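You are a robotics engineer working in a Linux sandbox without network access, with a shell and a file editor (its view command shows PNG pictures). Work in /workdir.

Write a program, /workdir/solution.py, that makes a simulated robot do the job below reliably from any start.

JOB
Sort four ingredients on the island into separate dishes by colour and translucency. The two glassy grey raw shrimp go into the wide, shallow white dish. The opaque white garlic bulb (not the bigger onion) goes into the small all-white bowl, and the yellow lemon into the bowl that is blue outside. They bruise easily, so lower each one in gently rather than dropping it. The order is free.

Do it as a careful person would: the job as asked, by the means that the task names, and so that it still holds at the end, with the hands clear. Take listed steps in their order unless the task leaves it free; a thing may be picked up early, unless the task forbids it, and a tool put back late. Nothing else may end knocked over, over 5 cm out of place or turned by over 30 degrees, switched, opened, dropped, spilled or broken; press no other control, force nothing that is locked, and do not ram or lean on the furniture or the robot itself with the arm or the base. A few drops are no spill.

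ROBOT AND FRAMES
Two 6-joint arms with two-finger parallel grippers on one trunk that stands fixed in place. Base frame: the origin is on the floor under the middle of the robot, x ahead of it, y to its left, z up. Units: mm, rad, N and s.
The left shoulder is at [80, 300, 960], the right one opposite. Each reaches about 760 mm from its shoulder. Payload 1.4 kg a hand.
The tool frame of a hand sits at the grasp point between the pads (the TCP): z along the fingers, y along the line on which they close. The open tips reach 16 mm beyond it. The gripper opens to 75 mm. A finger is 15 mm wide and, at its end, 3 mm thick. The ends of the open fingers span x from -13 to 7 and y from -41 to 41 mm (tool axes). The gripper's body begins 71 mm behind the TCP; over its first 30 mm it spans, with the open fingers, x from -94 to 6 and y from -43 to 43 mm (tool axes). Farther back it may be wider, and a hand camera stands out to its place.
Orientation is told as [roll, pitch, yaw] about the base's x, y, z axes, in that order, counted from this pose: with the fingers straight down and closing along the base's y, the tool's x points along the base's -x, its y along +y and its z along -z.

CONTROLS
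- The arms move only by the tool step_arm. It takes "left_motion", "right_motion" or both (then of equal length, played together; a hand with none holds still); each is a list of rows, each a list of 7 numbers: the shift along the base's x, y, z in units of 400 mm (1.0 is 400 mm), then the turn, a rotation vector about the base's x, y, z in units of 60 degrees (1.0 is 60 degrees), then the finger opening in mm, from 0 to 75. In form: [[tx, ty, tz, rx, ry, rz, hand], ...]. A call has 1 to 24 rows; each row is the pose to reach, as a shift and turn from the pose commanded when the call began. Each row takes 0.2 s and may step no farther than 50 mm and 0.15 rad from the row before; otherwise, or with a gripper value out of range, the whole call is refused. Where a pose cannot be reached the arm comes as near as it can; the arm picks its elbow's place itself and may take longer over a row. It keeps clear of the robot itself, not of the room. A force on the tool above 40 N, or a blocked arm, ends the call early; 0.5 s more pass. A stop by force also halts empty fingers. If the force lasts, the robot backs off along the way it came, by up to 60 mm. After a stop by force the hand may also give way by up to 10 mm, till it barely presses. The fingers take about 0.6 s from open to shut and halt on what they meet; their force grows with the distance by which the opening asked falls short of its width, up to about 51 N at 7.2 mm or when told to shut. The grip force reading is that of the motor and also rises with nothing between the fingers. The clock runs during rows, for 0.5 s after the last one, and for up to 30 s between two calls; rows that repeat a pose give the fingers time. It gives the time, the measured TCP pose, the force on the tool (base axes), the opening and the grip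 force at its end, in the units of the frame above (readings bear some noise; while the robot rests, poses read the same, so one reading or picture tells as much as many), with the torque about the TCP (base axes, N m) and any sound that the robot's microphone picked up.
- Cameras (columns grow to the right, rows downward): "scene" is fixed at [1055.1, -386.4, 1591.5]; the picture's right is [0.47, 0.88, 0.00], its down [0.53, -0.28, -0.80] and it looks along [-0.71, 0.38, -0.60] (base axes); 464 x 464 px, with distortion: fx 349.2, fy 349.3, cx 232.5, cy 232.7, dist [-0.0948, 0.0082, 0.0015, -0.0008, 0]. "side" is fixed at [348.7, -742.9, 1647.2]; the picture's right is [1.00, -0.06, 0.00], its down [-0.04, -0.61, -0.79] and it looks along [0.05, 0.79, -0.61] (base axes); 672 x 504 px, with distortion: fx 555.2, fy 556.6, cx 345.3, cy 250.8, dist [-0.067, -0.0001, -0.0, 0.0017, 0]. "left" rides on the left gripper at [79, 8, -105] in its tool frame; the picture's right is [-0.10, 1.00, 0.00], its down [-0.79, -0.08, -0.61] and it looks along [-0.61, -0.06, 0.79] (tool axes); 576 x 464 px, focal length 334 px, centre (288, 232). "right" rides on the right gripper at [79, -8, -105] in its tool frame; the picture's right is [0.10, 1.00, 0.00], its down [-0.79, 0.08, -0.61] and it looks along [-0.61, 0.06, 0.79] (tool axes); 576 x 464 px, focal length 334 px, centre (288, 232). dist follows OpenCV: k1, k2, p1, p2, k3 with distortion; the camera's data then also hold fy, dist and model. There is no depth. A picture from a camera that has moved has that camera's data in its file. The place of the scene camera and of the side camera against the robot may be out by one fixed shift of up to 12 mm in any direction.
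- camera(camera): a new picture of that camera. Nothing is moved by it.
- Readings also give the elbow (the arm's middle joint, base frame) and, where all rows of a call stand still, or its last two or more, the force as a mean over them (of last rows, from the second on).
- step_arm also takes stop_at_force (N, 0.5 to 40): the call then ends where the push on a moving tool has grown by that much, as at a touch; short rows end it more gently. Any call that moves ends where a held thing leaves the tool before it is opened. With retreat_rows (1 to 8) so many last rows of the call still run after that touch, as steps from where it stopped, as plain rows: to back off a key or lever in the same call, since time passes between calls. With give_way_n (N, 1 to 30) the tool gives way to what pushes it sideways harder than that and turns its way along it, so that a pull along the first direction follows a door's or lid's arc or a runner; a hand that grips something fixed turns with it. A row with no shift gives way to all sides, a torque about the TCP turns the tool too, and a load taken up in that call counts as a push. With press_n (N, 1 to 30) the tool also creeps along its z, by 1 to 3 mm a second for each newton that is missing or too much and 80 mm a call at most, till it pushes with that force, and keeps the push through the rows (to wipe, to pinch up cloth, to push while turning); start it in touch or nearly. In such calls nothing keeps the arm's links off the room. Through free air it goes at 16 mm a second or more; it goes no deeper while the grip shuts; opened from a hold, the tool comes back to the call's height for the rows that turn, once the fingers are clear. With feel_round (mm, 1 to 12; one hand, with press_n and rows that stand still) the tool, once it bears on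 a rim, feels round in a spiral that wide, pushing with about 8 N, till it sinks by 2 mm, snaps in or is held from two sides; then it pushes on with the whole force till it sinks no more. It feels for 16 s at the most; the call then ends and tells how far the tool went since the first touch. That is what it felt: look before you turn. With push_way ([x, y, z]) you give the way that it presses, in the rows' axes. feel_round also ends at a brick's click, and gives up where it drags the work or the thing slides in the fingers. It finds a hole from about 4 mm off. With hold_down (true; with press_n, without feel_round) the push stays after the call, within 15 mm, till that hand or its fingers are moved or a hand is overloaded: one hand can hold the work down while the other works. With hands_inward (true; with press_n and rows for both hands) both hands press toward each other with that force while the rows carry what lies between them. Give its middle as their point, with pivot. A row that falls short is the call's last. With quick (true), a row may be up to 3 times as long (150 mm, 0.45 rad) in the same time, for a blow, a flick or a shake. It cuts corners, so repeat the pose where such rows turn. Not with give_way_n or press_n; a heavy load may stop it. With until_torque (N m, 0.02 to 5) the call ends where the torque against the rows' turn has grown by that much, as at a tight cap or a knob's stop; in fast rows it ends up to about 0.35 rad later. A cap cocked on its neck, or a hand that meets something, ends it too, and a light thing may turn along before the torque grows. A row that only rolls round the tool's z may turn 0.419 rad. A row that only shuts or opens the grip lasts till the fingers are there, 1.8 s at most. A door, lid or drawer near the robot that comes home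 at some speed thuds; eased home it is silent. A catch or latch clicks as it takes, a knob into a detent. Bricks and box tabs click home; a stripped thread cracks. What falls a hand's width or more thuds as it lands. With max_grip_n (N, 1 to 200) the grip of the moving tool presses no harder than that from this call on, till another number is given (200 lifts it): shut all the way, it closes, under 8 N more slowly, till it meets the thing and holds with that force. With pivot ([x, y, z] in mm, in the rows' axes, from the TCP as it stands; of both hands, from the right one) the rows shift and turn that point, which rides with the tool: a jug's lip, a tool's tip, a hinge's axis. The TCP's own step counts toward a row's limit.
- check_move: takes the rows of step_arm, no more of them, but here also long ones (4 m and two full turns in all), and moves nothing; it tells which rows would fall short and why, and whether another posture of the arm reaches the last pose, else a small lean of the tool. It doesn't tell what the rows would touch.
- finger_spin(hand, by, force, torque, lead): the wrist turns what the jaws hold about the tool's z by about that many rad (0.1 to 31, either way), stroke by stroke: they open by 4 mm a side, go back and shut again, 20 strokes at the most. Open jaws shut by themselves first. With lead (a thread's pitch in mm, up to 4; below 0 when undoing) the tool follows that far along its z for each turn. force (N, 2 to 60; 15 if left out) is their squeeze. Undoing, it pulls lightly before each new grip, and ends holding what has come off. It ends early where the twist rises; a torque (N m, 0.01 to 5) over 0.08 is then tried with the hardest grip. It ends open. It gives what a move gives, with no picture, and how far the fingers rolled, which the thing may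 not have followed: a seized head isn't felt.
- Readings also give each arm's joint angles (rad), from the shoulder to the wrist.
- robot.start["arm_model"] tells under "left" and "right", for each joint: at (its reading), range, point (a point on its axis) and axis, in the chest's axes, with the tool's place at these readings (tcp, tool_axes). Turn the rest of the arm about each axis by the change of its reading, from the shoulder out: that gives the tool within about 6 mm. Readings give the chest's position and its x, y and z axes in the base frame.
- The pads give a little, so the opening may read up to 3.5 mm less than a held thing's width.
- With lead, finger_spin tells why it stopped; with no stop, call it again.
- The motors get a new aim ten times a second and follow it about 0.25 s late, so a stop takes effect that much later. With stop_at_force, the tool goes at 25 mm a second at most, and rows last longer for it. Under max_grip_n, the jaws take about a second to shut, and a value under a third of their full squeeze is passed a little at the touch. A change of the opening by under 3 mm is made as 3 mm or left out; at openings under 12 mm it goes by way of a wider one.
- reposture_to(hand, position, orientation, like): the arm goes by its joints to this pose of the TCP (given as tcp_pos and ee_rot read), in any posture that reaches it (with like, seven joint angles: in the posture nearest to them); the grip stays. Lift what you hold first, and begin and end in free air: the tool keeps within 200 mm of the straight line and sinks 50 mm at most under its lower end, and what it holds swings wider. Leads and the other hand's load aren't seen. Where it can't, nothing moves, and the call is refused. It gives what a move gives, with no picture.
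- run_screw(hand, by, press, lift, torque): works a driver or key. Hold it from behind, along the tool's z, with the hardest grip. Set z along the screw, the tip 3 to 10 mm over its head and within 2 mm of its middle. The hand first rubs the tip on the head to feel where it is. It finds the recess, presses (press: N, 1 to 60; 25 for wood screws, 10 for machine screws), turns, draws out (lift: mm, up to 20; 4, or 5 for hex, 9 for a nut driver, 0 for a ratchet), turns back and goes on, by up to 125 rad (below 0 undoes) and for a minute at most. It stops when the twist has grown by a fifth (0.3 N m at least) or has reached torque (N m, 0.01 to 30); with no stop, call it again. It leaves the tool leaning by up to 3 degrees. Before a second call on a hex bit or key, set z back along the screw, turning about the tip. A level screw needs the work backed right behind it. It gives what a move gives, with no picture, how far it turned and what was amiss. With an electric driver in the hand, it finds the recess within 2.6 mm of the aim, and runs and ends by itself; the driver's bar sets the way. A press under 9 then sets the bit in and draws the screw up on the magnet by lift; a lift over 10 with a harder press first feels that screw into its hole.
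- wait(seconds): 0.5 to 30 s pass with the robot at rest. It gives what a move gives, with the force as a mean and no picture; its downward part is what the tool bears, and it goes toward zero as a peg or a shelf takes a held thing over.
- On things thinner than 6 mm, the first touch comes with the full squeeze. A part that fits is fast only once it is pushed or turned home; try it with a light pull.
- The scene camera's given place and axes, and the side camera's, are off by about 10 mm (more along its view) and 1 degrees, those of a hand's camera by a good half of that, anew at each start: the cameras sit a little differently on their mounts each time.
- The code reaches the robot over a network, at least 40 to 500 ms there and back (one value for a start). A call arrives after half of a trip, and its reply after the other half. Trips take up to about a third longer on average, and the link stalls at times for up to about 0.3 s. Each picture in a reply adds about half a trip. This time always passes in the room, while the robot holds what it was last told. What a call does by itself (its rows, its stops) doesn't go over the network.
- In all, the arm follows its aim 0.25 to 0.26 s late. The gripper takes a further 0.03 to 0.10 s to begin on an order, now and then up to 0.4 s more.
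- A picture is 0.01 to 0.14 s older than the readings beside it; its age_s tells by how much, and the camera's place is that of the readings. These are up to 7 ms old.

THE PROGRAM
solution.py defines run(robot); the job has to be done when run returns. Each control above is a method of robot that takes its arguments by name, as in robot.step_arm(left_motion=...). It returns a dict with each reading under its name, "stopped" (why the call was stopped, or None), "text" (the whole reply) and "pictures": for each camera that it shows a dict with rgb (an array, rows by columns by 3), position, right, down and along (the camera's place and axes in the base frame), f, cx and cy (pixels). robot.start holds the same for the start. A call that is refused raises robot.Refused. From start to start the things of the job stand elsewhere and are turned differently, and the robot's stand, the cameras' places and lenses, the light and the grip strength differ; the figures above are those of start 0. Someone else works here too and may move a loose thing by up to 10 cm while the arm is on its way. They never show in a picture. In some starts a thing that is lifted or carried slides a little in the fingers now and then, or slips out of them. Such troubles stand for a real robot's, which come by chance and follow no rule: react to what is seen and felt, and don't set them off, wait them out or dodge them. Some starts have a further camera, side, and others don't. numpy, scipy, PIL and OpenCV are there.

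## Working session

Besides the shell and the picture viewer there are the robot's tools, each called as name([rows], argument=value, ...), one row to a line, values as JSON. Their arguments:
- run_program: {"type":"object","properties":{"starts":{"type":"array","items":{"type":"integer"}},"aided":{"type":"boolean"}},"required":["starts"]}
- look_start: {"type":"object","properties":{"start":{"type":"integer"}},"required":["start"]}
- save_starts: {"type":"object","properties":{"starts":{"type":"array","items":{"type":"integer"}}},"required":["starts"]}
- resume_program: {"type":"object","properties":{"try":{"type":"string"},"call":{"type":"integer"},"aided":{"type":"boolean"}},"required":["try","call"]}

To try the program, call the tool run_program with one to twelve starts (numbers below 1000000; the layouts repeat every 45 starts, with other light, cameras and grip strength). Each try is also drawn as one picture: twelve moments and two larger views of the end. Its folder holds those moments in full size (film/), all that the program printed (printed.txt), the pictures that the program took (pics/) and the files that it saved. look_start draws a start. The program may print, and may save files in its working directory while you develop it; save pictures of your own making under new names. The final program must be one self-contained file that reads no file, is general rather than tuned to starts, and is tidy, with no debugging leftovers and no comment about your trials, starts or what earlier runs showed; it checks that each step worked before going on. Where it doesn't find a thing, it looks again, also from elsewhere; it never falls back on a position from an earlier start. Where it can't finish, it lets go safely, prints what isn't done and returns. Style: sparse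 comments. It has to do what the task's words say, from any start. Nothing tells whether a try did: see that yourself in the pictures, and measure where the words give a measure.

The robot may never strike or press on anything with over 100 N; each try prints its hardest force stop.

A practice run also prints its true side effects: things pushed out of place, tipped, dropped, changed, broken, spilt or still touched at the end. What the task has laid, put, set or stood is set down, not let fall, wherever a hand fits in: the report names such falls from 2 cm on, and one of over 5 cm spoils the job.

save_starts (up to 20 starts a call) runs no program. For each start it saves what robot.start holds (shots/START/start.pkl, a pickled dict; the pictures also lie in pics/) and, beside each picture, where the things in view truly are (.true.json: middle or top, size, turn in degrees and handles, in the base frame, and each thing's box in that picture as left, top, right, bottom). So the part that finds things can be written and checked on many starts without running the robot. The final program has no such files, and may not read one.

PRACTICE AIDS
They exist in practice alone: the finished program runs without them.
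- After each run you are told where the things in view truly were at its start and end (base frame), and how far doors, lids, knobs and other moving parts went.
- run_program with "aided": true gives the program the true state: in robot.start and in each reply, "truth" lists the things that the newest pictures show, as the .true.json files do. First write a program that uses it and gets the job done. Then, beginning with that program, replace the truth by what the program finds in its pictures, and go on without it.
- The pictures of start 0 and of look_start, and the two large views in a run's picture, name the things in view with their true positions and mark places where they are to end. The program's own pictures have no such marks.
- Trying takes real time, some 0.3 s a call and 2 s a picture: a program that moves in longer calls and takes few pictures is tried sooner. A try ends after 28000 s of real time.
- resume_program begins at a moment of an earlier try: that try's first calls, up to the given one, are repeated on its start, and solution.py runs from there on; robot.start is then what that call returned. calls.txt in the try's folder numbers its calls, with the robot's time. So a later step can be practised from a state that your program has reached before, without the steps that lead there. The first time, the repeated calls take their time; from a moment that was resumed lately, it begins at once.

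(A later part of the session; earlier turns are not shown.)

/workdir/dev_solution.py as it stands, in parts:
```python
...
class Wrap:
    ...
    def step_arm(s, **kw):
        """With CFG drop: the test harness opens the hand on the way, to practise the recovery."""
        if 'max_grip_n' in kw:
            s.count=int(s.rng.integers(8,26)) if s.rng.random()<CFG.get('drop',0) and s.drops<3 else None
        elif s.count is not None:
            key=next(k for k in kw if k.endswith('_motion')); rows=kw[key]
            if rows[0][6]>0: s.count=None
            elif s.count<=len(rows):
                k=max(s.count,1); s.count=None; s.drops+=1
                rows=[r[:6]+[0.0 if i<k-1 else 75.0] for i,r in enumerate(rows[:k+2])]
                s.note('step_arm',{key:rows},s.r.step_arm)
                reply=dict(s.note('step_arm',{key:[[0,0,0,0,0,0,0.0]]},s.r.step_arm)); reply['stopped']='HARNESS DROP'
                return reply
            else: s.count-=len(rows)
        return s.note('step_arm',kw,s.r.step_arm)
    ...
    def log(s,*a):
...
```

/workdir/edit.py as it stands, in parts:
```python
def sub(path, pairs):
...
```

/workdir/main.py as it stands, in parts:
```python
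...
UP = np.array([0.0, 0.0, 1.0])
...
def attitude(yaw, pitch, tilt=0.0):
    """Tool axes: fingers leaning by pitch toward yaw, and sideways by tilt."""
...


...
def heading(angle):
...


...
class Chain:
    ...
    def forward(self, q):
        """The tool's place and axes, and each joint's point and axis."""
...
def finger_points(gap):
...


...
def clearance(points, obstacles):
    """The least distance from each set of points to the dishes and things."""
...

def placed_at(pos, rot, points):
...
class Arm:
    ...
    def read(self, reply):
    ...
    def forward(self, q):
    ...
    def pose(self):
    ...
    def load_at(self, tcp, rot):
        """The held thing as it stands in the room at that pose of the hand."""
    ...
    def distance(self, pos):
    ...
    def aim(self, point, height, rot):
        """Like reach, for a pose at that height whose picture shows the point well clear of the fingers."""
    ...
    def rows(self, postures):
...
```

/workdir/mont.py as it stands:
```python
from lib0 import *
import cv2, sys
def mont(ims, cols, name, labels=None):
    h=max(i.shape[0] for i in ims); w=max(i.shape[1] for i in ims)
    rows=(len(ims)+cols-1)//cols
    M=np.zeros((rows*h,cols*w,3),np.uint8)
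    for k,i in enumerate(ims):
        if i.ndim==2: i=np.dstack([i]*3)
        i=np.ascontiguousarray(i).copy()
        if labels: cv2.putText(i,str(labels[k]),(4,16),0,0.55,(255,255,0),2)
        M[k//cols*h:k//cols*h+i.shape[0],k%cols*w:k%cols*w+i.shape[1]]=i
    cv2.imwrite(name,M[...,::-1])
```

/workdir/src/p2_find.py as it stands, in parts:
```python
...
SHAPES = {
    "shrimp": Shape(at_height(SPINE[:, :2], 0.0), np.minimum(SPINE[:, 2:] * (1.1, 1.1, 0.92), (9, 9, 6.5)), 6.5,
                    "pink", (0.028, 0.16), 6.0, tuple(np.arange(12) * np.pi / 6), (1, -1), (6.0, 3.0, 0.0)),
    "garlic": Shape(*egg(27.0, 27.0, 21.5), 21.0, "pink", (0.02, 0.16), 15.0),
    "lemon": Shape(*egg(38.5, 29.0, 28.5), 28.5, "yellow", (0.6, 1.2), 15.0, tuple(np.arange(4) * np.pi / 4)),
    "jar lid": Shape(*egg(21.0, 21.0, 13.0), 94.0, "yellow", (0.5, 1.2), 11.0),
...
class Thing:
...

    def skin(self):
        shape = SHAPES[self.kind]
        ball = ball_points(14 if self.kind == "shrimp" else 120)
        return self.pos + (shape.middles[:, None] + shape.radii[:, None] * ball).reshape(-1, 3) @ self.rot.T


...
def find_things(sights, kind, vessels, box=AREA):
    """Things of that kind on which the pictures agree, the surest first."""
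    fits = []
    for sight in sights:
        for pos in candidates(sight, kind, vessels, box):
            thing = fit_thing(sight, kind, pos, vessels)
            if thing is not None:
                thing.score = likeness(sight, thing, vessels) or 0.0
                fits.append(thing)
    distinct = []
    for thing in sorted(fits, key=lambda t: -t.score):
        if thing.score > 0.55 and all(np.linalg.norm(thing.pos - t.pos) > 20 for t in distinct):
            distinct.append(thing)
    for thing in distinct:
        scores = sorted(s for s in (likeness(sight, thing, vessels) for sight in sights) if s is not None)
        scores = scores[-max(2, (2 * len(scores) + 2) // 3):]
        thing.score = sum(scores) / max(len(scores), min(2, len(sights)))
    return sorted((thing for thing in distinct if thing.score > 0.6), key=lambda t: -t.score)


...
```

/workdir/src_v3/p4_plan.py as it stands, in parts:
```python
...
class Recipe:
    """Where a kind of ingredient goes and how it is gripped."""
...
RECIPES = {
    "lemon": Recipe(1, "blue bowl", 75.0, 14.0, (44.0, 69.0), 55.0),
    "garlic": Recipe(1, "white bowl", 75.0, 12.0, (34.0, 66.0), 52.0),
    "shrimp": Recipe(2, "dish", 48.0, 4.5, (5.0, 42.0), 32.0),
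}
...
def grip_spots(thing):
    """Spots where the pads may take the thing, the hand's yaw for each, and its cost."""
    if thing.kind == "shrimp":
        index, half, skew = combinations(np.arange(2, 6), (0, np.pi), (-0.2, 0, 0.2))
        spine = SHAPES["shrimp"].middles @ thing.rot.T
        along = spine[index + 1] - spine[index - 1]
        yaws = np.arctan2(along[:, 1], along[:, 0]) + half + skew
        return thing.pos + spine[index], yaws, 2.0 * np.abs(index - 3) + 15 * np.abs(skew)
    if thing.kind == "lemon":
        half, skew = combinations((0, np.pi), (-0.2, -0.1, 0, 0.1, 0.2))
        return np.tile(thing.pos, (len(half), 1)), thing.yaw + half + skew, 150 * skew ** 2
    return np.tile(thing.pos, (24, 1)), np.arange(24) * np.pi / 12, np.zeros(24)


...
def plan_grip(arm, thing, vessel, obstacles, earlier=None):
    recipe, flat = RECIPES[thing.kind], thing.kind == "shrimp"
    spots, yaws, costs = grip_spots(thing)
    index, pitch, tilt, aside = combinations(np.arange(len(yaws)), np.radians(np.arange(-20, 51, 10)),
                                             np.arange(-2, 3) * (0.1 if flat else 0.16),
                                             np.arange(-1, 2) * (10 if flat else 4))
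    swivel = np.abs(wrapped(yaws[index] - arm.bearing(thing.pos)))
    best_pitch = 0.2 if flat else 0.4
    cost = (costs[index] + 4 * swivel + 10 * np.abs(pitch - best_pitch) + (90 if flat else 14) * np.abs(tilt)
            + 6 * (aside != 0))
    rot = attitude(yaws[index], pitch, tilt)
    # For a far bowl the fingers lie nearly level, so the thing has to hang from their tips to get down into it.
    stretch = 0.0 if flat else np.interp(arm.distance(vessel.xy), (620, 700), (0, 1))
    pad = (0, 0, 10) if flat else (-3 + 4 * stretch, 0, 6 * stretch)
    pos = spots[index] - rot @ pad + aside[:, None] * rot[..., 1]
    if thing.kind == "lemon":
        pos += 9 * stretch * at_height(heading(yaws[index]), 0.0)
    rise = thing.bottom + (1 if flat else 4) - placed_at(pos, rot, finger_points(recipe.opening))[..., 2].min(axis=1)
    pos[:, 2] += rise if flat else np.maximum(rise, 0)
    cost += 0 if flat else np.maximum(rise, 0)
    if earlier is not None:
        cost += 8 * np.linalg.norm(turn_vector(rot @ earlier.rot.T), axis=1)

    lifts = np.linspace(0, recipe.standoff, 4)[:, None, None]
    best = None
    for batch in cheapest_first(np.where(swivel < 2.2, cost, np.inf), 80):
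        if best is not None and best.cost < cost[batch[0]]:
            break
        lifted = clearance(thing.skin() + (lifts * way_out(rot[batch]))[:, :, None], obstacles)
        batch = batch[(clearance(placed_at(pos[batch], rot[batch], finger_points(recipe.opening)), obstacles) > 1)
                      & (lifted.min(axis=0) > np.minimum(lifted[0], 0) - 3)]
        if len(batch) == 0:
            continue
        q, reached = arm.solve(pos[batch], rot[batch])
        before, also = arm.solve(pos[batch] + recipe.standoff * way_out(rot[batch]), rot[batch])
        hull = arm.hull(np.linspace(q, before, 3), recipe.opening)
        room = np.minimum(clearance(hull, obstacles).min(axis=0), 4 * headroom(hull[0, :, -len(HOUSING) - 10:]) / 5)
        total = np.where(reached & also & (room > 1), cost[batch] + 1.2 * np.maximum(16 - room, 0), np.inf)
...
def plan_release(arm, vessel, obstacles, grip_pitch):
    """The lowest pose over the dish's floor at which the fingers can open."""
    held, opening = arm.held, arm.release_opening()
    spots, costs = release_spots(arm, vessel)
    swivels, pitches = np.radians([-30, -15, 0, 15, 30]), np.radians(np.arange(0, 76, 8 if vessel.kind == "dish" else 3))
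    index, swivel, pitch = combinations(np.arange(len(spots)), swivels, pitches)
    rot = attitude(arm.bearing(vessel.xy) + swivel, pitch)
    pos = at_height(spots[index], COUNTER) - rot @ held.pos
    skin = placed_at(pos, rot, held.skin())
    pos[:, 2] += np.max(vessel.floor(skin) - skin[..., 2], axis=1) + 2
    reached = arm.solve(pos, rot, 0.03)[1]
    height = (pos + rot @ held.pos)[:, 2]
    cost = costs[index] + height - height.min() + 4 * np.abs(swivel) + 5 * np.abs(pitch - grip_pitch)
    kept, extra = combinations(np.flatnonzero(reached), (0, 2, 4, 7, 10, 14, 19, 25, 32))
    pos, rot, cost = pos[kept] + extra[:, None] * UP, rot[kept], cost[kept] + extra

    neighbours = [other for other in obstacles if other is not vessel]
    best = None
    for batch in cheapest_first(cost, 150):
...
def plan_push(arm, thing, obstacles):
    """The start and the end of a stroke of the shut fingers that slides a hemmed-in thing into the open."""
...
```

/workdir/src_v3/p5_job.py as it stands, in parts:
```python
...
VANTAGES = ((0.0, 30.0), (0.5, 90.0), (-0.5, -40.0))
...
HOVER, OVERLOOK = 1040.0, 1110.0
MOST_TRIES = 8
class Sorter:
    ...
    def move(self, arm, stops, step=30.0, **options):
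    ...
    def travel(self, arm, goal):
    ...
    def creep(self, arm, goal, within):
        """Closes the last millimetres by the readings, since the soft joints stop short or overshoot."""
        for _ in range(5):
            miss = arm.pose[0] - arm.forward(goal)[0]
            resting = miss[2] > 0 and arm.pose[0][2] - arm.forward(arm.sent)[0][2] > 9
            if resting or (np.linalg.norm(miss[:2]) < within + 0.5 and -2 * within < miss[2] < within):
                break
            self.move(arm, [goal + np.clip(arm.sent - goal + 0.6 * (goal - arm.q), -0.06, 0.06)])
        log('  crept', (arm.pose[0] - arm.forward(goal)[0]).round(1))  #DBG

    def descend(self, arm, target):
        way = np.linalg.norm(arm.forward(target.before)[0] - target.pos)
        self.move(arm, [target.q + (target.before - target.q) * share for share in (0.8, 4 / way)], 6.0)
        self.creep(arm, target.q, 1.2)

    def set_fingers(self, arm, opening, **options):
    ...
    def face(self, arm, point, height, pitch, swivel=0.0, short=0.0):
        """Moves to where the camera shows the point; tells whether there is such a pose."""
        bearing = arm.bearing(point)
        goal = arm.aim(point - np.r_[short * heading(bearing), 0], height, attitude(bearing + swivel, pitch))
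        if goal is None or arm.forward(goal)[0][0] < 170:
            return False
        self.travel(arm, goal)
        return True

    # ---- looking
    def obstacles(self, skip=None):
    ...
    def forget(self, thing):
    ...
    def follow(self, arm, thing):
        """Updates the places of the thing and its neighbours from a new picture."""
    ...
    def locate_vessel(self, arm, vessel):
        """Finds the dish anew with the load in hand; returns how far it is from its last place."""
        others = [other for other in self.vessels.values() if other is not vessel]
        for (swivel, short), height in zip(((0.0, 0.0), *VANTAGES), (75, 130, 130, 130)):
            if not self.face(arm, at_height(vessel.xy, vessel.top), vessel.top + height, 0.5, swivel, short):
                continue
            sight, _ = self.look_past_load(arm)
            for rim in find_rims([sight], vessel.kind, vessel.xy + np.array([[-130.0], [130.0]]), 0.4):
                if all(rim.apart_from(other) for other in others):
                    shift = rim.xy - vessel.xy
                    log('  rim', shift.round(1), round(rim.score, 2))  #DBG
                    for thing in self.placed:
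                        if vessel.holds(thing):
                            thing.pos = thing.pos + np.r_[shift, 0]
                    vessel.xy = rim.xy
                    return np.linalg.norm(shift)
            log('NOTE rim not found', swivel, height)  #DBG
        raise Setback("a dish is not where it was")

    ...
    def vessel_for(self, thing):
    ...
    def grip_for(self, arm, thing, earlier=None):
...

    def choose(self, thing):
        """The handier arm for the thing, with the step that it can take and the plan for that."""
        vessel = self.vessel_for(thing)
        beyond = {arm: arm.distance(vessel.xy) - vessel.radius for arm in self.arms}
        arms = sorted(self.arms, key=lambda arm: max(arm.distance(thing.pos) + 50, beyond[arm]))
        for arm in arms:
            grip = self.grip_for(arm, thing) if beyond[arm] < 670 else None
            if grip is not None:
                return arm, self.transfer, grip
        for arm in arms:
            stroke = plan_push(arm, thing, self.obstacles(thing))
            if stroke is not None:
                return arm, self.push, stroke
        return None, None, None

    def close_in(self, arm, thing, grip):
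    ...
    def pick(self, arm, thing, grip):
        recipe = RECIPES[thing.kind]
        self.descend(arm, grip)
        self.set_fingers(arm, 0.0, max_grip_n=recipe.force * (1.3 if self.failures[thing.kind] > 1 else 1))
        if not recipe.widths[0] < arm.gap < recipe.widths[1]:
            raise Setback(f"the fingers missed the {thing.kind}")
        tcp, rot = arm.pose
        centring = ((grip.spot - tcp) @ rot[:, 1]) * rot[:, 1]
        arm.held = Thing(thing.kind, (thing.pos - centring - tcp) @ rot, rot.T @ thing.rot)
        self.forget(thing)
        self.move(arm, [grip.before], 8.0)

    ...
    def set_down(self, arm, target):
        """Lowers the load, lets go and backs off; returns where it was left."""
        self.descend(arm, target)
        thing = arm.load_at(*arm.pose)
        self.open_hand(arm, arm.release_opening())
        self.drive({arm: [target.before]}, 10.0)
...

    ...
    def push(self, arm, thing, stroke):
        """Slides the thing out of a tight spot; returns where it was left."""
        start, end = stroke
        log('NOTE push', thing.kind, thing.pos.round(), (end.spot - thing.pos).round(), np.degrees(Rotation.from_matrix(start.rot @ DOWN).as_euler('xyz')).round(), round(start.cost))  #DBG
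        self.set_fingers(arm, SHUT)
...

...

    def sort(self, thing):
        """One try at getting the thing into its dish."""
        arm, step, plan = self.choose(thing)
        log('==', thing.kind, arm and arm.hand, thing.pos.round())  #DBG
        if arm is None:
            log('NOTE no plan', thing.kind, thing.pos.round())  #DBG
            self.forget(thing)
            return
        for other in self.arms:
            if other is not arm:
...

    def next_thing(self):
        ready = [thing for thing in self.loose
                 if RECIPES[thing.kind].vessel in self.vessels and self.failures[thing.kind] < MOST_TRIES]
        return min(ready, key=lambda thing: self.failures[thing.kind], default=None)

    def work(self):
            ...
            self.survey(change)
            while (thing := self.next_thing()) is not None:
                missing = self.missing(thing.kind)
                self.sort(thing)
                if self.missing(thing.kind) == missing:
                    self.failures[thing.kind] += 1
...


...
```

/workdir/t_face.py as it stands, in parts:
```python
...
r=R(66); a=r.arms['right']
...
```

```bash
cd /workdir && python3 - <<'E'
from edit import sub
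sub('src/p2_find.py',[("if thing.score > 0.6), key","if thing.score > 0.63), key"),
("""    def skin(self):
""","""    def distance(self, points):
        \"\"\"The least distance from each set of points to the thing.\"\"\"
        shape = SHAPES[self.kind]
        local = ((points - self.pos) @ self.rot)[..., None, :] - shape.middles
        return np.min((np.linalg.norm(local / shape.radii, axis=-1) - 1) * shape.radii[:, 1], axis=(-1, -2))

    def skin(self):
""")])
sub('src/p4_plan.py',[('Recipe(2, "dish", 48.0, 4.5, (5.0, 42.0), 32.0)','Recipe(2, "dish", 36.0, 7.0, (11.8, 28.0), 32.0)'),
("np.arange(2, 6), (0, np.pi)","np.arange(2, 5), (0, np.pi)"),
("np.arange(-1, 2) * (10 if flat else 4))","np.arange(-1, 2) * (6 if flat else 4))"),
("""    rise = thing.bottom + (1 if flat else 4) - placed_at(pos, rot, finger_points(recipe.opening))[..., 2].min(axis=1)
    pos[:, 2] += rise if flat else np.maximum(rise, 0)
    cost += 0 if flat else np.maximum(rise, 0)
""","""    fingers = finger_points(recipe.opening)
    sink = placed_at(pos, rot, fingers)[..., 2].min(axis=1) - thing.bottom
    if flat:
        pos[:, 2] -= sink + 1
        cost += 2 * np.maximum(7 - thing.distance(placed_at(pos + 5 * UP, rot, fingers[fingers[:, 2] > 15])), 0)
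    else:
        pos[:, 2] += np.maximum(4 - sink, 0)
        cost += np.maximum(4 - sink, 0)
"""),
("clearance(placed_at(pos[batch], rot[batch], finger_points(recipe.opening)), obstacles) > 1)","clearance(placed_at(pos[batch], rot[batch], fingers), obstacles) > 1)"),
("skin[..., 2], axis=1) + 2\n","skin[..., 2], axis=1) + 3\n"),
])
sub('src/p5_job.py',[
("""            resting = miss[2] > 0 and arm.pose[0][2] - arm.forward(arm.sent)[0][2] > 9
            if resting or (np.linalg.norm(miss[:2]) < within + 0.5 and -2 * within < miss[2] < within):
                break
""","""            if miss[2] > 0 and arm.pose[0][2] - arm.forward(arm.sent)[0][2] > 9:
                self.move(arm, [(arm.q + arm.sent) / 2])
                break
            if np.linalg.norm(miss[:2]) < within + 0.5 and -2 * within < miss[2] < within:
                break
"""),
("""    def descend(self, arm, target):
""","""    def descend(self, arm, target, within=1.2):
"""),
("self.creep(arm, target.q, 1.2)","self.creep(arm, target.q, within)"),
("""        goal = arm.aim(point - np.r_[short * heading(bearing), 0], height, attitude(bearing + swivel, pitch))
        if goal is None or arm.forward(goal)[0][0] < 170:
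            return False
        self.travel(arm, goal)
        return True
""","""        # Close to the shoulder the hand has to look down more steeply, from lower.
        for short, height, pitch in np.linspace((short, height, pitch), (-30, min(height, HOVER), -0.1), 5):
            goal = arm.aim(point - np.r_[short * heading(bearing), 0], height, attitude(bearing + swivel, pitch))
            if goal is not None and arm.forward(goal)[0][0] > 170:
                self.travel(arm, goal)
                return True
        return False
"""),
("zip(((0.0, 0.0), *VANTAGES), (75, 130, 130, 130))","zip(((0.0, vessel.radius - 68), *VANTAGES), (75, 130, 130, 130))"),
("""        self.set_fingers(arm, 0.0, max_grip_n=recipe.force * (1.3 if self.failures[thing.kind] > 1 else 1))
""","""        self.set_fingers(arm, recipe.widths[0] - 0.8, max_grip_n=recipe.force)
"""),
("""        self.descend(arm, target)
        thing = arm.load_at(*arm.pose)
""","""        try:
            self.descend(arm, target, 2.5 if arm.held.kind == "shrimp" else 1.2)
        except Setback:
            log('NOTE trouble at set-down', (arm.pose[0] - target.pos).round())  #DBG
            if np.linalg.norm(arm.pose[0] - target.pos) > 12:
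                raise
        thing = arm.load_at(*arm.pose)
"""),
("""    def choose(self, thing):
        \"\"\"The handier arm for the thing, with the step that it can take and the plan for that.\"\"\"
        vessel = self.vessel_for(thing)
        beyond = {arm: arm.distance(vessel.xy) - vessel.radius for arm in self.arms}
        arms = sorted(self.arms, key=lambda arm: max(arm.distance(thing.pos) + 50, beyond[arm]))
        for arm in arms:
            grip = self.grip_for(arm, thing) if beyond[arm] < 670 else None
            if grip is not None:
                return arm, self.transfer, grip
        for arm in arms:
            stroke = plan_push(arm, thing, self.obstacles(thing))
            if stroke is not None:
                return arm, self.push, stroke
        return None, None, None
""","""    def handiest(self, thing):
        \"\"\"The arms, the handier one for the thing first, and whether each reaches its dish.\"\"\"
        vessel = self.vessel_for(thing)
        beyond = {arm: arm.distance(vessel.xy) - vessel.radius for arm in self.arms}
        arms = sorted(self.arms, key=lambda arm: max(arm.distance(thing.pos) + 50, beyond[arm]))
        return [(arm, beyond[arm] < 670) for arm in arms]

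    def find_grip(self, thing):
        grips = ((arm, self.grip_for(arm, thing)) for arm, reaches in self.handiest(thing) if reaches)
        return next((option for option in grips if option[1] is not None), None)

    def find_push(self, thing):
        strokes = ((arm, plan_push(arm, thing, self.obstacles(thing))) for arm, _ in self.handiest(thing))
        return next((option for option in strokes if option[1] is not None), None)
"""),
("""        start, end = stroke
""","""        self.face(arm, stroke[0].spot, HOVER, 0.4)
        self.follow(arm, thing)
        stroke = None if self.find_grip(thing) else plan_push(arm, thing, self.obstacles(thing))
        if stroke is None:
            return None
        start, end = stroke
"""),
("""    def sort(self, thing):
        \"\"\"One try at getting the thing into its dish.\"\"\"
        arm, step, plan = self.choose(thing)
        log('==', thing.kind, arm and arm.hand, thing.pos.round())  #DBG
        if arm is None:
            log('NOTE no plan', thing.kind, thing.pos.round())  #DBG
            self.forget(thing)
            return
""","""    def attempt(self, step, thing, arm, plan):
        \"\"\"One try at a step, after which the hand is free and the thing's place is known again.\"\"\"
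        log('==', thing.kind, arm.hand, thing.pos.round())  #DBG
"""),
("""    def next_thing(self):
        ready = [thing for thing in self.loose
                 if RECIPES[thing.kind].vessel in self.vessels and self.failures[thing.kind] < MOST_TRIES]
        return min(ready, key=lambda thing: self.failures[thing.kind], default=None)
""","""    def next_step(self):
        \"\"\"A step, its thing, the arm and the plan; things are pushed only once none can be gripped.\"\"\"
        ready = [thing for thing in sorted(self.loose, key=lambda thing: self.failures[thing.kind])
                 if RECIPES[thing.kind].vessel in self.vessels and self.failures[thing.kind] < MOST_TRIES]
        for step, find in ((self.transfer, self.find_grip), (self.push, self.find_push)):
            for thing in ready:
                if (option := find(thing)) is not None:
                    return step, thing, *option
        if ready: log('NOTE no plan', [(t.kind, t.pos.round()) for t in ready])  #DBG
        return None
"""),
("""            while (thing := self.next_thing()) is not None:
                missing = self.missing(thing.kind)
                self.sort(thing)
""","""            while (chosen := self.next_step()) is not None:
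                step, thing, arm, plan = chosen
                missing = self.missing(thing.kind)
                self.attempt(step, thing, arm, plan)
"""),
])
s=open('dev_solution.py').read()
s=s.replace("if rows[0][6]>0: s.count=None","if all(a.held is None for a in s.sorter.arms): s.count=None")
s=s.replace("r[:6]+[0.0 if i<k-1 else 75.0]","r[:6]+[r[6] if i<k-1 else 75.0]").replace("                k=max(s.count,1);","                shut=rows[0][6]; k=max(s.count,1);").replace("[[0,0,0,0,0,0,0.0]]","[[0,0,0,0,0,0,shut]]")
open('dev_solution.py','w').write(s)
E
./build.sh; cp dev_solution.py solution.py; echo '{}' > dev.json; python3 -c "import main, final"; python3 t_face.py >/dev/null; cat t_push.py | head -40
```

```text
import rp,main as M,time,numpy as np
from scipy.spatial.transform import Rotation
r=rp.R(64); S=r.S
V=r.vessels(); print(V)
jars=[M.Thing('jar lid',np.array([519,-499,1004.]),np.eye(3)),M.Thing('jar lid',np.array([549,-430,1004.]),np.eye(3))]
obs=list(V.values())+jars
rng=np.random.default_rng(0)
e=lambda R:np.degrees(Rotation.from_matrix(R@M.DOWN).as_euler('xyz')).round()
for kind,name,rad in (('shrimp','white bowl',52),('shrimp','white bowl',70),('shrimp','dish',118),('lemon','blue bowl',88),('garlic','white bowl',78)):
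  for ang in range(60,301,40):
    xy=V[name].xy+rad*M.heading(np.radians(ang))
    yaw=np.radians(ang+90) if kind=='lemon' else rng.uniform(0,6.28)
    th=M.Thing(kind,np.r_[xy,910+M.SHAPES[kind].rise],M.turn(M.UP*yaw))
    out=[]; t=time.time()
    for arm in S.arms:
        if arm.distance(th.pos)>700: continue
        g=M.plan_grip(arm,th,V[M.RECIPES[kind].vessel],obs)
        if g: out.append(f'{arm.hand[0]} grip {e(g.rot)} {g.cost:.0f}'); continue
        p=M.plan_push(arm,th,obs)
        out.append(f'{arm.hand[0]} push {e(p[0].rot)} {(p[1].spot-th.pos)[:2].round()} {p[0].cost:.0f}' if p else arm.hand[0]+' none')
    print(kind,name,rad,ang,out,round(time.time()-t,1))
```

run_program(starts=[70,71,72,73,74,75], aided=true)

```text
start 70: the program ran to its end; ended at 274 s after 133 calls; force stops 0; side effects: none; picture: runs/019_start70/film.png
truly, at the start (base frame, mm): garlic bulb middle [427.0, -228.0, 936.0], turned -8.0 degrees; cereal bowl middle [666.0, -270.0, 944.0], turned -161.0 degrees; lemon middle [443.0, 325.0, 938.0], turned -169.0 degrees; cereal bowl middle [632.0, 286.0, 944.0], turned 91.0 degrees; peeled shrimp middle [521.0, -293.0, 916.0], turned -88.0 degrees; shrimp dish middle [520.0, 0.0, 932.0], turned 180.0 degrees; peeled shrimp middle [544.0, 172.0, 916.0], turned 101.0 degrees; oregano jar middle [540.0, -480.0, 960.0], turned 90.0 degrees; lid middle [540.0, -480.0, 1004.0], turned 90.0 degrees; paprika jar middle [510.0, -550.0, 960.0], turned 90.0 degrees; lid middle [510.0, -550.0, 1004.0], turned 90.0 degrees; salt shaker middle [530.0, -620.0, 954.0], turned 90.0 degrees; pepper mill middle [480.0, -700.0, 1000.0], turned 90.0 degrees
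truly, at the end (base frame, mm): garlic bulb middle [686.0, -268.0, 947.0], turned -22.0 degrees; cereal bowl middle [666.0, -270.0, 944.0], turned -162.0 degrees; lemon middle [637.0, 285.0, 946.0], turned -177.0 degrees; cereal bowl middle [632.0, 286.0, 944.0], turned 91.0 degrees; peeled shrimp middle [506.0, -37.0, 921.0], turned -91.0 degrees; shrimp dish middle [520.0, 0.0, 932.0], turned 180.0 degrees; peeled shrimp middle [521.0, 38.0, 921.0], turned 11.0 degrees; lid middle [540.0, -480.0, 1004.0], turned 90.0 degrees; lid middle [510.0, -550.0, 1004.0], turned 90.0 degrees; oregano jar middle [540.0, -480.0, 960.0], turned 90.0 degrees; paprika jar middle [510.0, -550.0, 960.0], turned 90.0 degrees; salt shaker middle [530.0, -620.0, 954.0], turned 90.0 degrees; pepper mill middle [480.0, -700.0, 1000.0], turned 90.0 degrees
truly, parts that move: heat dial turns from 0 (shut) to 180 (open) degrees: 0 at the start, 0 to 0 on the way, 0 at the end

start 71: the program ran to its end; ended at 276 s after 155 calls; force stops 0; side effects: none; picture: runs/019_start71/film.png
truly, at the start (base frame, mm): garlic bulb middle [505.0, -466.0, 936.0], turned 94.0 degrees; cereal bowl middle [646.0, -343.0, 944.0], turned -90.0 degrees; lemon middle [389.0, 278.0, 938.0], turned -89.0 degrees; cereal bowl middle [617.0, 104.0, 944.0], turned -177.0 degrees; peeled shrimp middle [490.0, -287.0, 916.0], turned -103.0 degrees; shrimp dish middle [470.0, -100.0, 932.0], turned 180.0 degrees; peeled shrimp middle [370.0, 197.0, 916.0], turned 3.0 degrees; lid middle [490.0, -580.0, 1004.0], turned 90.0 degrees; oregano jar middle [490.0, -580.0, 960.0], turned 90.0 degrees; lid middle [460.0, -650.0, 1004.0], turned 90.0 degrees; paprika jar middle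 [460.0, -650.0, 960.0], turned 90.0 degrees; salt shaker middle [480.0, -720.0, 954.0], turned 90.0 degrees; bamboo chopping board middle [621.0, 472.0, 915.0], turned 93.0 degrees
truly, at the end (base frame, mm): garlic bulb middle [659.0, -340.0, 944.0], turned 105.0 degrees; cereal bowl middle [646.0, -343.0, 944.0], turned -90.0 degrees; lemon middle [614.0, 104.0, 946.0], turned -25.0 degrees; cereal bowl middle [617.0, 104.0, 944.0], turned -177.0 degrees; peeled shrimp middle [470.0, -138.0, 921.0], turned -99.0 degrees; shrimp dish middle [470.0, -100.0, 932.0], turned 180.0 degrees; peeled shrimp middle [451.0, -57.0, 921.0], turned 13.0 degrees; lid middle [490.0, -580.0, 1004.0], turned 90.0 degrees; oregano jar middle [490.0, -580.0, 960.0], turned 90.0 degrees; lid middle [460.0, -650.0, 1004.0], turned 90.0 degrees; paprika jar middle [460.0, -650.0, 960.0], turned 90.0 degrees; bamboo chopping board middle [621.0, 472.0, 915.0], turned 93.0 degrees
truly, parts that move: kitchen timer's dial turns from 0 (shut) to 355 (open) degrees: 0 at the start, 0 to 0 on the way, 0 at the end; heat dial turns from 0 (shut) to 180 (open) degrees: 0 at the start, 0 to 0 on the way, 0 at the end
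56 NOTE left unseen lemon None
114 NOTE rim not found 0.0 75

start 72: the program ran to its end; ended at 204 s after 120 calls; force stops 0; side effects: none; picture: runs/019_start72/film.png
truly, at the start (base frame, mm): garlic bulb middle [442.0, -448.0, 936.0], turned 121.0 degrees; cereal bowl middle [607.0, -338.0, 944.0], turned -144.0 degrees; lemon middle [401.0, 225.0, 938.0], turned -147.0 degrees; cereal bowl middle [675.0, 125.0, 944.0], turned -89.0 degrees; peeled shrimp middle [387.0, -270.0, 916.0], turned 111.0 degrees; shrimp dish middle [470.0, -100.0, 932.0], turned 180.0 degrees; peeled shrimp middle [469.0, 53.0, 916.0], turned -25.0 degrees; lid middle [490.0, -580.0, 1004.0], turned 90.0 degrees; oregano jar middle [490.0, -580.0, 960.0], turned 90.0 degrees; lid middle [460.0, -650.0, 1004.0], turned 90.0 degrees; paprika jar middle [460.0, -650.0, 960.0], turned 90.0 degrees; salt shaker middle [480.0, -720.0, 954.0], turned 90.0 degrees; bamboo chopping board middle [621.0, 472.0, 915.0], turned 93.0 degrees; pepper mill middle [430.0, -800.0, 1000.0], turned 90.0 degrees
truly, at the end (base frame, mm): garlic bulb middle [611.0, -336.0, 944.0], turned 131.0 degrees; cereal bowl middle [607.0, -337.0, 944.0], turned -144.0 degrees; lemon middle [692.0, 117.0, 949.0], turned 173.0 degrees; cereal bowl middle [675.0, 125.0, 944.0], turned -89.0 degrees; peeled shrimp middle [475.0, -143.0, 921.0], turned 100.0 degrees; shrimp dish middle [470.0, -100.0, 932.0], turned 180.0 degrees; peeled shrimp middle [454.0, -62.0, 921.0], turned 1.0 degrees; lid middle [490.0, -580.0, 1004.0], turned 90.0 degrees; oregano jar middle [490.0, -580.0, 960.0], turned 90.0 degrees; lid middle [460.0, -650.0, 1004.0], turned 90.0 degrees; paprika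 jar middle [460.0, -650.0, 960.0], turned 90.0 degrees; bamboo chopping board middle [621.0, 472.0, 915.0], turned 93.0 degrees
truly, parts that move: kitchen timer's dial turns from 0 (shut) to 355 (open) degrees: 0 at the start, 0 to 0 on the way, 0 at the end; heat dial turns from 0 (shut) to 180 (open) degrees: 0 at the start, 0 to 0 on the way, 0 at the end

start 73: the program ran to its end; ended at 244 s after 127 calls; force stops 0; side effects: none; picture: runs/019_start73/film.png
truly, at the start (base frame, mm): garlic bulb middle [522.0, -352.0, 936.0], turned -76.0 degrees; cereal bowl middle [672.0, -232.0, 944.0], turned -39.0 degrees; lemon middle [470.0, 484.0, 938.0], turned 106.0 degrees; cereal bowl middle [775.0, 227.0, 944.0], turned -82.0 degrees; peeled shrimp middle [498.0, -110.0, 916.0], turned -129.0 degrees; shrimp dish middle [520.0, 50.0, 932.0], turned 180.0 degrees; peeled shrimp middle [520.0, 246.0, 916.0], turned -39.0 degrees; paprika jar middle [510.0, -500.0, 960.0], turned 90.0 degrees; lid middle [510.0, -500.0, 1004.0], turned 90.0 degrees; oregano jar middle [540.0, -430.0, 960.0], turned 90.0 degrees; salt shaker middle [530.0, -570.0, 954.0], turned 90.0 degrees; lid middle [540.0, -430.0, 1004.0], turned 90.0 degrees; pepper mill middle [480.0, -650.0, 1000.0], turned 90.0 degrees; hot sauce bottle middle [500.0, -750.0, 1001.0], turned 90.0 degrees; lid middle [500.0, -750.0, 1087.0], turned 90.0 degrees
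truly, at the end (base frame, mm): garlic bulb middle [689.0, -227.0, 945.0], turned -9.0 degrees; cereal bowl middle [672.0, -232.0, 944.0], turned -39.0 degrees; lemon middle [789.0, 227.0, 947.0], turned -1.0 degrees; cereal bowl middle [775.0, 227.0, 944.0], turned -82.0 degrees; peeled shrimp middle [520.0, 10.0, 921.0], turned -101.0 degrees; shrimp dish middle [520.0, 50.0, 932.0], turned -180.0 degrees; peeled shrimp middle [504.0, 89.0, 921.0], turned 11.0 degrees; lid middle [540.0, -430.0, 1004.0], turned 90.0 degrees; lid middle [510.0, -500.0, 1004.0], turned 90.0 degrees; oregano jar middle [540.0, -430.0, 960.0], turned 90.0 degrees; paprika jar middle [510.0, -500.0, 960.0], turned 90.0 degrees; salt shaker middle [530.0, -570.0, 954.0], turned 90.0 degrees; pepper mill middle [480.0, -650.0, 1000.0], turned 90.0 degrees
truly, parts that move: kitchen timer's dial turns from 0 (shut) to 355 (open) degrees: 0 at the start, 0 to 0 on the way, 0 at the end; heat dial turns from 0 (shut) to 180 (open) degrees: 0 at the start, 0 to 0 on the way, 0 at the end

start 74: the program ran to its end; ended at 262 s after 127 calls; force stops 0; side effects: none; picture: runs/019_start74/film.png
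truly, at the start (base frame, mm): garlic bulb middle [459.0, -220.0, 936.0], turned 147.0 degrees; cereal bowl middle [661.0, -317.0, 944.0], turned -95.0 degrees; lemon middle [432.0, 382.0, 938.0], turned 50.0 degrees; cereal bowl middle [758.0, 156.0, 944.0], turned 17.0 degrees; peeled shrimp middle [407.0, -305.0, 916.0], turned 108.0 degrees; shrimp dish middle [520.0, 0.0, 932.0], turned 180.0 degrees; peeled shrimp middle [453.0, 156.0, 916.0], turned -133.0 degrees; oregano jar middle [540.0, -480.0, 960.0], turned 90.0 degrees; lid middle [540.0, -480.0, 1004.0], turned 90.0 degrees; paprika jar middle [510.0, -550.0, 960.0], turned 90.0 degrees; lid middle [510.0, -550.0, 1004.0], turned 90.0 degrees; salt shaker middle [530.0, -620.0, 954.0], turned 90.0 degrees; pepper mill middle [480.0, -700.0, 1000.0], turned 90.0 degrees
truly, at the end (base frame, mm): garlic bulb middle [674.0, -317.0, 944.0], turned 132.0 degrees; cereal bowl middle [661.0, -317.0, 944.0], turned -95.0 degrees; lemon middle [770.0, 150.0, 947.0], turned -9.0 degrees; cereal bowl middle [758.0, 156.0, 944.0], turned 17.0 degrees; peeled shrimp middle [502.0, -42.0, 921.0], turned 112.0 degrees; shrimp dish middle [520.0, 0.0, 932.0], turned 180.0 degrees; peeled shrimp middle [501.0, 37.0, 921.0], turned 172.0 degrees; lid middle [540.0, -480.0, 1004.0], turned 90.0 degrees; lid middle [510.0, -550.0, 1004.0], turned 90.0 degrees; oregano jar middle [540.0, -480.0, 960.0], turned 90.0 degrees; paprika jar middle [510.0, -550.0, 960.0], turned 90.0 degrees; salt shaker middle [530.0, -620.0, 954.0], turned 90.0 degrees; pepper mill middle [480.0, -700.0, 1000.0], turned 90.0 degrees
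truly, parts that move: kitchen timer's dial turns from 0 (shut) to 355 (open) degrees: 0 at the start, 0 to 0 on the way, 0 at the end; heat dial turns from 0 (shut) to 180 (open) degrees: 0 at the start, 0 to 0 on the way, 0 at the end
70 NOTE slide garlic 5.0
95 NOTE slide shrimp 8.0

start 75: the program ran to its end; ended at 246 s after 127 calls; force stops 0; side effects: none; picture: runs/019_start75/film.png
truly, at the start (base frame, mm): garlic bulb middle [420.0, -314.0, 936.0], turned -112.0 degrees; cereal bowl middle [613.0, -160.0, 944.0], turned 171.0 degrees; lemon middle [460.0, 423.0, 938.0], turned -180.0 degrees; cereal bowl middle [659.0, 275.0, 944.0], turned 18.0 degrees; peeled shrimp middle [422.0, -135.0, 916.0], turned -42.0 degrees; shrimp dish middle [520.0, 50.0, 932.0], turned 180.0 degrees; peeled shrimp middle [465.0, 354.0, 916.0], turned -172.0 degrees; paprika jar middle [510.0, -500.0, 960.0], turned 90.0 degrees; lid middle [510.0, -500.0, 1004.0], turned 90.0 degrees; oregano jar middle [540.0, -430.0, 960.0], turned 90.0 degrees; salt shaker middle [530.0, -570.0, 954.0], turned 90.0 degrees; lid middle [540.0, -430.0, 1004.0], turned 90.0 degrees; pepper mill middle [480.0, -650.0, 1000.0], turned 90.0 degrees; hot sauce bottle middle [500.0, -750.0, 1001.0], turned 90.0 degrees; lid middle [500.0, -750.0, 1087.0], turned 90.0 degrees
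truly, at the end (base frame, mm): garlic bulb middle [621.0, -157.0, 944.0], turned -98.0 degrees; cereal bowl middle [613.0, -160.0, 944.0], turned 171.0 degrees; lemon middle [663.0, 269.0, 947.0], turned 178.0 degrees; cereal bowl middle [659.0, 275.0, 944.0], turned 18.0 degrees; peeled shrimp middle [506.0, 11.0, 921.0], turned -90.0 degrees; shrimp dish middle [520.0, 50.0, 932.0], turned 180.0 degrees; peeled shrimp middle [501.0, 88.0, 921.0], turned 176.0 degrees; lid middle [540.0, -430.0, 1004.0], turned 90.0 degrees; lid middle [510.0, -500.0, 1004.0], turned 90.0 degrees; oregano jar middle [540.0, -430.0, 960.0], turned 90.0 degrees; paprika jar middle [510.0, -500.0, 960.0], turned 90.0 degrees; salt shaker middle [530.0, -570.0, 954.0], turned 90.0 degrees; pepper mill middle [480.0, -650.0, 1000.0], turned 90.0 degrees
truly, parts that move: kitchen timer's dial turns from 0 (shut) to 355 (open) degrees: 0 at the start, 0 to 0 on the way, 0 at the end; heat dial turns from 0 (shut) to 180 (open) degrees: 0 at the start, 0 to 0 on the way, 0 at the end
```

```bash
cd /workdir && python3 t_grips.py 019; sed -n 28,80p runs/019_start71/log.txt | cut -c1-170; python3 pv.py 71 44,46,52,54,56,114,116
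```

```text
019_start70 14.0l 55.2/9.3>55.2/9.3>55.2/9.7 | 12.0r 56.9/14.5>56.9/14.8>56.9/14.5 | 7.0l 13.9/8.9>13.9/9.2>13.9/9.1 | 7.0r 17.6/7.3>17.6/8.0>17.6/7.6
019_start71 14.0l 54.8/10.8>54.8/11.5>54.8/12.1 | 12.0r 54.3/14.3>54.3/14.2>54.3/14.4 | 7.0r 17.5/8.9>17.5/8.7>17.5/8.8 | 7.0l 18.5/6.7>18.5/6.8>18.5/7.1
019_start72 14.0l 54.7/12.2>54.7/12.0>54.7/11.8 | 12.0r 55.9/10.3>55.9/10.0>55.9/10.8 | 7.0r 16.3/7.1>16.3/7.8>16.3/7.4 | 7.0l 17.9/5.3>17.9/5.6>17.9/5.1
019_start73 14.0l 53.9/9.7>53.9/10.1>53.9/10.2 | 12.0r 57.1/12.8>57.1/12.6>57.1/13.1 | 7.0r 16.2/6.8>16.2/6.7>16.2/7.3 | 7.0l 16.5/7.2>16.5/7.1>16.5/7.0
019_start74 14.0l 54.6/11.7>54.6/11.8>54.5/10.8 | 12.0r 55.6/8.2>55.6/7.9>55.6/7.9 | 7.0r 15.7/8.0>15.7/6.2>15.7/6.3 | 7.0l 16.5/7.2>16.4/7.7>16.4/6.9
019_start75 14.0l 54.1/10.0>54.1/10.4>54.1/10.3 | 12.0r 53.6/12.5>53.6/13.0>53.6/12.4 | 7.0r 17.2/9.7>17.2/9.5>17.2/9.6 | 7.0l 16.3/10.4>16.3/10.3>16.3/9.9
 30  37.1 == lemon left [389. 278. 938.]
 31  55.1   drive l 14 [ 361.2  300.6 1039.4] miss [-4.4  2.1 -0.6] F [-3.0, -0.4, -2.0] gap 75.0 0.0 
 32  55.1   spot shrimp [([2.4, -0.3, 0.0], -14, 1, np.float64(0.91))]
 32  55.1   spot lemon [([0.4, 1.3, 0.0], -14, 1, np.float64(0.91))]
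 32  55.1   grip (array([389.5, 281.9, 937.5]), array([  0., -20., -83.]), np.float64(8.7))
 33  57.8   drive l 4 [385.3 293.7 992.1] miss [-3.1  2.2  0.5] F [-2.7, 0.6, -1.2] gap 75.0 0.0 
 33  57.8   crept [-3.1  2.2  0.5]
 34  57.8   spot shrimp []
 34  57.8   spot lemon [([0.3, 0.4, 0.0], -2, 1, np.float64(0.92))]
 34  57.8   grip (array([389.9, 282.3, 937.5]), array([ -0., -20., -86.]), np.float64(8.1))
 35  62.0   drive l 11 [391.5 284.7 945.7] miss [1.2 1.7 4.3] F [0.5, 0.2, 0.8] gap 75.0 0.1 
 36  63.3   drive l 3 [389.8 283.1 939.9] miss [0.5 1.5 3.4] F [0.8, 0.8, 2.0] gap 75.0 0.1 
 37  64.6   drive l 3 [390.2 282.8 939.1] miss [0.9 1.7 4. ] F [-0.2, 0.8, 1.9] gap 75.0 0.0 
 38  65.9   drive l 3 [388.1 282.7 935.9] miss [-1.   1.8  1.8] F [-1.2, -0.6, 0.7] gap 75.0 0.0 
 39  67.2   drive l 3 [390.  282.3 935.7] miss [-0.2  1.7  0.7] F [0.4, 1.1, -0.3] gap 75.0 0.0 
 39  67.2   crept [ 0.1 -0.  -1.8]
 40  69.7   drive l 3 [390.3 280.9 935.7] miss [0.1 0.3 0.7] F [-2.5, 0.5, 1.2] gap 54.8 10.8 
 41  72.6   drive l 10 [387.5 290.4 986.3] miss [-1.7 -1.4 -5.4] F [-2.4, -1.5, -4.0] gap 54.8 11.5 
 42  76.9   drive l 18 [ 570.1  120.2 1047. ] miss [-3.   2.6 -5. ] F [7.0, -1.8, 3.4] gap 54.8 12.1 
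 43  76.9   slide 1.0
 43  76.9   rim [-2.7 -0.5] 0.78
 43  76.9   release [614.4 110.3 946.7] [-3.8  1.3 39.8] [ -0. -36. -19.] 3.2
 44  79.7   drive l 5 [ 602.4  111.7 1016.9] miss [-6.3 -0.5 -5.9] F [-8.3, 2.3, -4.6] gap 54.8 12.0 
 45  81.0   drive l 3 [ 607.6  111.7 1018.6] miss [-4.9 -0.9 -7.8] F [-5.3, 1.4, -3.8] gap 54.8 11.6 
 45  81.0   crept [-1.2 -0.5 -4.2]
 46  81.0   slide 1.0
 47  85.5   drive l 16 [613.6 109.3 945.7] miss [-0.6 -0.5 -4.9] F [3.9, -1.3, 0.2] gap 54.8 11.2 
 47  85.5   crept [-0.5 -0.5 -0.8]
 48  87.0   drive l 3 [613.6 109.5 947.3] miss [-0.5 -0.3 -3.3] F [1.6, -0.6, 0.2] gap 63.8 0.1 
 49  89.8   drive l 10 [ 609.3  111.7 1013.5] miss [ 0.8 -0.1 -8.9] F [13.0, -3.2, 4.5] gap 63.8 0.1 
 50  91.3   drive l 4 [ 601.2  114.6 1035.5] miss [ 0.8 -0.2 -4.5] F [-3.5, 1.6, -2.6] gap 63.8 0.1 
 51  93.7   drive l 8 [ 473.9  151.5 1105.5] miss [ 4.7  0.5 -4.5] F [3.7, -0.3, 1.5] gap 74.8 0.0 
 52  93.7   spot lemon []
 53  96.5   drive l 7 [ 402.2  126.2 1106.9] miss [ 2.2 -0.3 -3.1] F [3.5, -1.4, 2.3] gap 74.8 0.1 
 54  96.5   spot lemon []
 55 100.4   drive l 11 [ 510.1  194.7 1111.6] miss [-3.3 -0.4  1.6] F [-9.8, 0.3, -8.4] gap 74.8 0.1 
 56 100.4   spot lemon []
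 56 100.4 NOTE left unseen lemon None
 56 100.4   grip (array([ 505.2, -459.1,  931.4]), array([ -0., -20., -15.]), np.float64(2.3))
 56 100.4 == garlic right [ 508. -460.  931.]
 57 104.5   drive l 13 [ 262.6  339.6 1082.1] miss [ 2.6 -0.4  2.1] F [2.7, 1.3, 4.1] gap 74.8 0.0 
 58 107.4   drive r 11 [ 486.5 -444.6 1042.4] miss [1.4 1.9 2.4] F [-2.7, 0.3, -2.2] gap 75.0 0.1 
 59 107.4   spot shrimp []
 59 107.4   spot garlic [([-0.4, -2.3, 0.0], 0, 1, np.float64(0.91))]
 59 107.4   grip (array([ 504.8, -461.4,  931.4]), array([ -0., -20., -15.]), np.float64(2.3))
 60 110.1   drive r 5 [ 496.7 -458.5  978.9] miss [ 0.7  0.6 -3.7] F [11.2, -2.8, 4.3] gap 75.0 0.1 
 60 110.1   crept [ 0.7  0.6 -3.7]
 61 110.1   spot shrimp []
 61 110.1   spot garlic [([-1.4, 0.4, 0.0], 0, 0, np.float64(0.87))]
 61 110.1   grip (array([ 503.4, -461.1,  931.4]), array([ -0., -20., -15.]), np.float64(2.3))
 62 114.0   drive r 11 [ 502.8 -460.1  935.5] miss [-0.2  0.9  0.1] F [2.5, -0.2, 0.5] gap 75.0 0.1 
 63 115.3   drive r 3 [ 503.4 -460.7  934.8] miss [0.1 0.8 1.9] F [0.9, 0.1, 0.1] gap 75.0 0.0 
 64 116.6   drive r 3 [ 504.  -460.8  933.5] miss [0.7 0.9 2.6] F [2.2, -1.3, 1.8] gap 75.0 0.0 
```

```bash
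cd /workdir && grep -v "drive\|crept" runs/019_start71/log.txt | sed -n 28,80p | cut -c1-170; python3 t_refind.py 71 50-56 614,104 lemon; python3 pv.py 71 52,54,56,114,116
```

```text
 61 110.1   grip (array([ 503.4, -461.1,  931.4]), array([ -0., -20., -15.]), np.float64(2.3))
 69 126.6   slide 0.0
 69 126.6   rim [-1.3  0.6] 0.8
 69 126.6   release [ 653.8 -338.3  941.7] [ 4.  -0.3 32.7] [  0. -36.  -4.] 2.2
 71 129.3   slide 1.0
 78 143.4   spot garlic [([3.3, 1.7, 0.0], -12, 1, np.float64(0.76))]
 78 143.4   left garlic [ 658. -336.  939.]
 78 143.4   grip (array([ 491.6, -298.8,  926. ]), array([  0., -10.,  29.]), np.float64(8.1))
 78 143.4 == shrimp right [ 494. -286.  916.]
 80 146.6   spot shrimp [([-1.7, 0.6, 0.0], 0, 0, np.float64(0.92))]
 80 146.6   grip (array([ 489.9, -298.2,  926. ]), array([  0., -10.,  29.]), np.float64(8.2))
 83 150.9   spot shrimp [([0.0, 0.0, 0.0], 0, 0, np.float64(0.91))]
 83 150.9   grip (array([ 489.9, -298.2,  926. ]), array([  0., -10.,  29.]), np.float64(8.2))
 92 167.9   slide 2.0
 92 167.9   rim [-0. -0.] 0.64
 92 167.9   release [ 473.1 -149.6  935. ] [  0.  -40.   15.5] [ 0. -8. 26.] 1.1
 94 170.9   slide 2.0
102 185.8   spot shrimp [([-4.9, -1.1, 0.0], 8, 1, np.float64(0.92))]
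102 185.8   left shrimp [ 470. -138.  922.]
102 185.8   grip (array([382.8, 206.5, 925. ]), array([  0.,   0., -41.]), np.float64(8.9))
102 185.8 == shrimp left [375. 201. 916.]
105 193.0   spot shrimp [([-2.1, -1.0, 0.0], 15, 1, np.float64(0.92))]
105 193.0   grip (array([379. , 207.3, 925. ]), array([  0.,   0., -26.]), np.float64(9.9))
107 196.2   spot shrimp [([0.0, -0.1, 0.0], -1, 1, np.float64(0.9))]
107 196.2   grip (array([379.1, 207.2, 925. ]), array([  0.,   0., -26.]), np.float64(8.0))
114 211.4   slide -2.0
114 211.4 NOTE rim not found 0.0 75
116 214.3   slide -2.0
116 214.3   rim [-1.3  3. ] 0.79
116 214.3   release [459.1 -46.3 937.7] [-20.   40.   18.5] [  0. -24. -44.] 6.0
119 219.2   slide -1.0
126 232.3   spot shrimp [([0.6, 1.8, 0.0], 16, 1, np.float64(0.93))]
126 232.3   left shrimp [454. -53. 922.]
155 276.2 lemon [([604.0, 104.0], np.float64(0.7))]
155 276.2 vessels {'white bowl': ([652.0, -340.7], 0.84), 'blue bowl': ([616.4, 106.6], 0.75), 'dish': ([473.7, -99.0], 0.81)} jars [[464.0, -647.0]]
52 [296. 125.] like None cand [[675.0, 90.0]] fit None
54 [265. 152.] like None cand [[675.0, 98.0]] fit None
56 [279.  85.] like None cand [[618.0, 108.0], [652.0, 80.0]] fit None
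```

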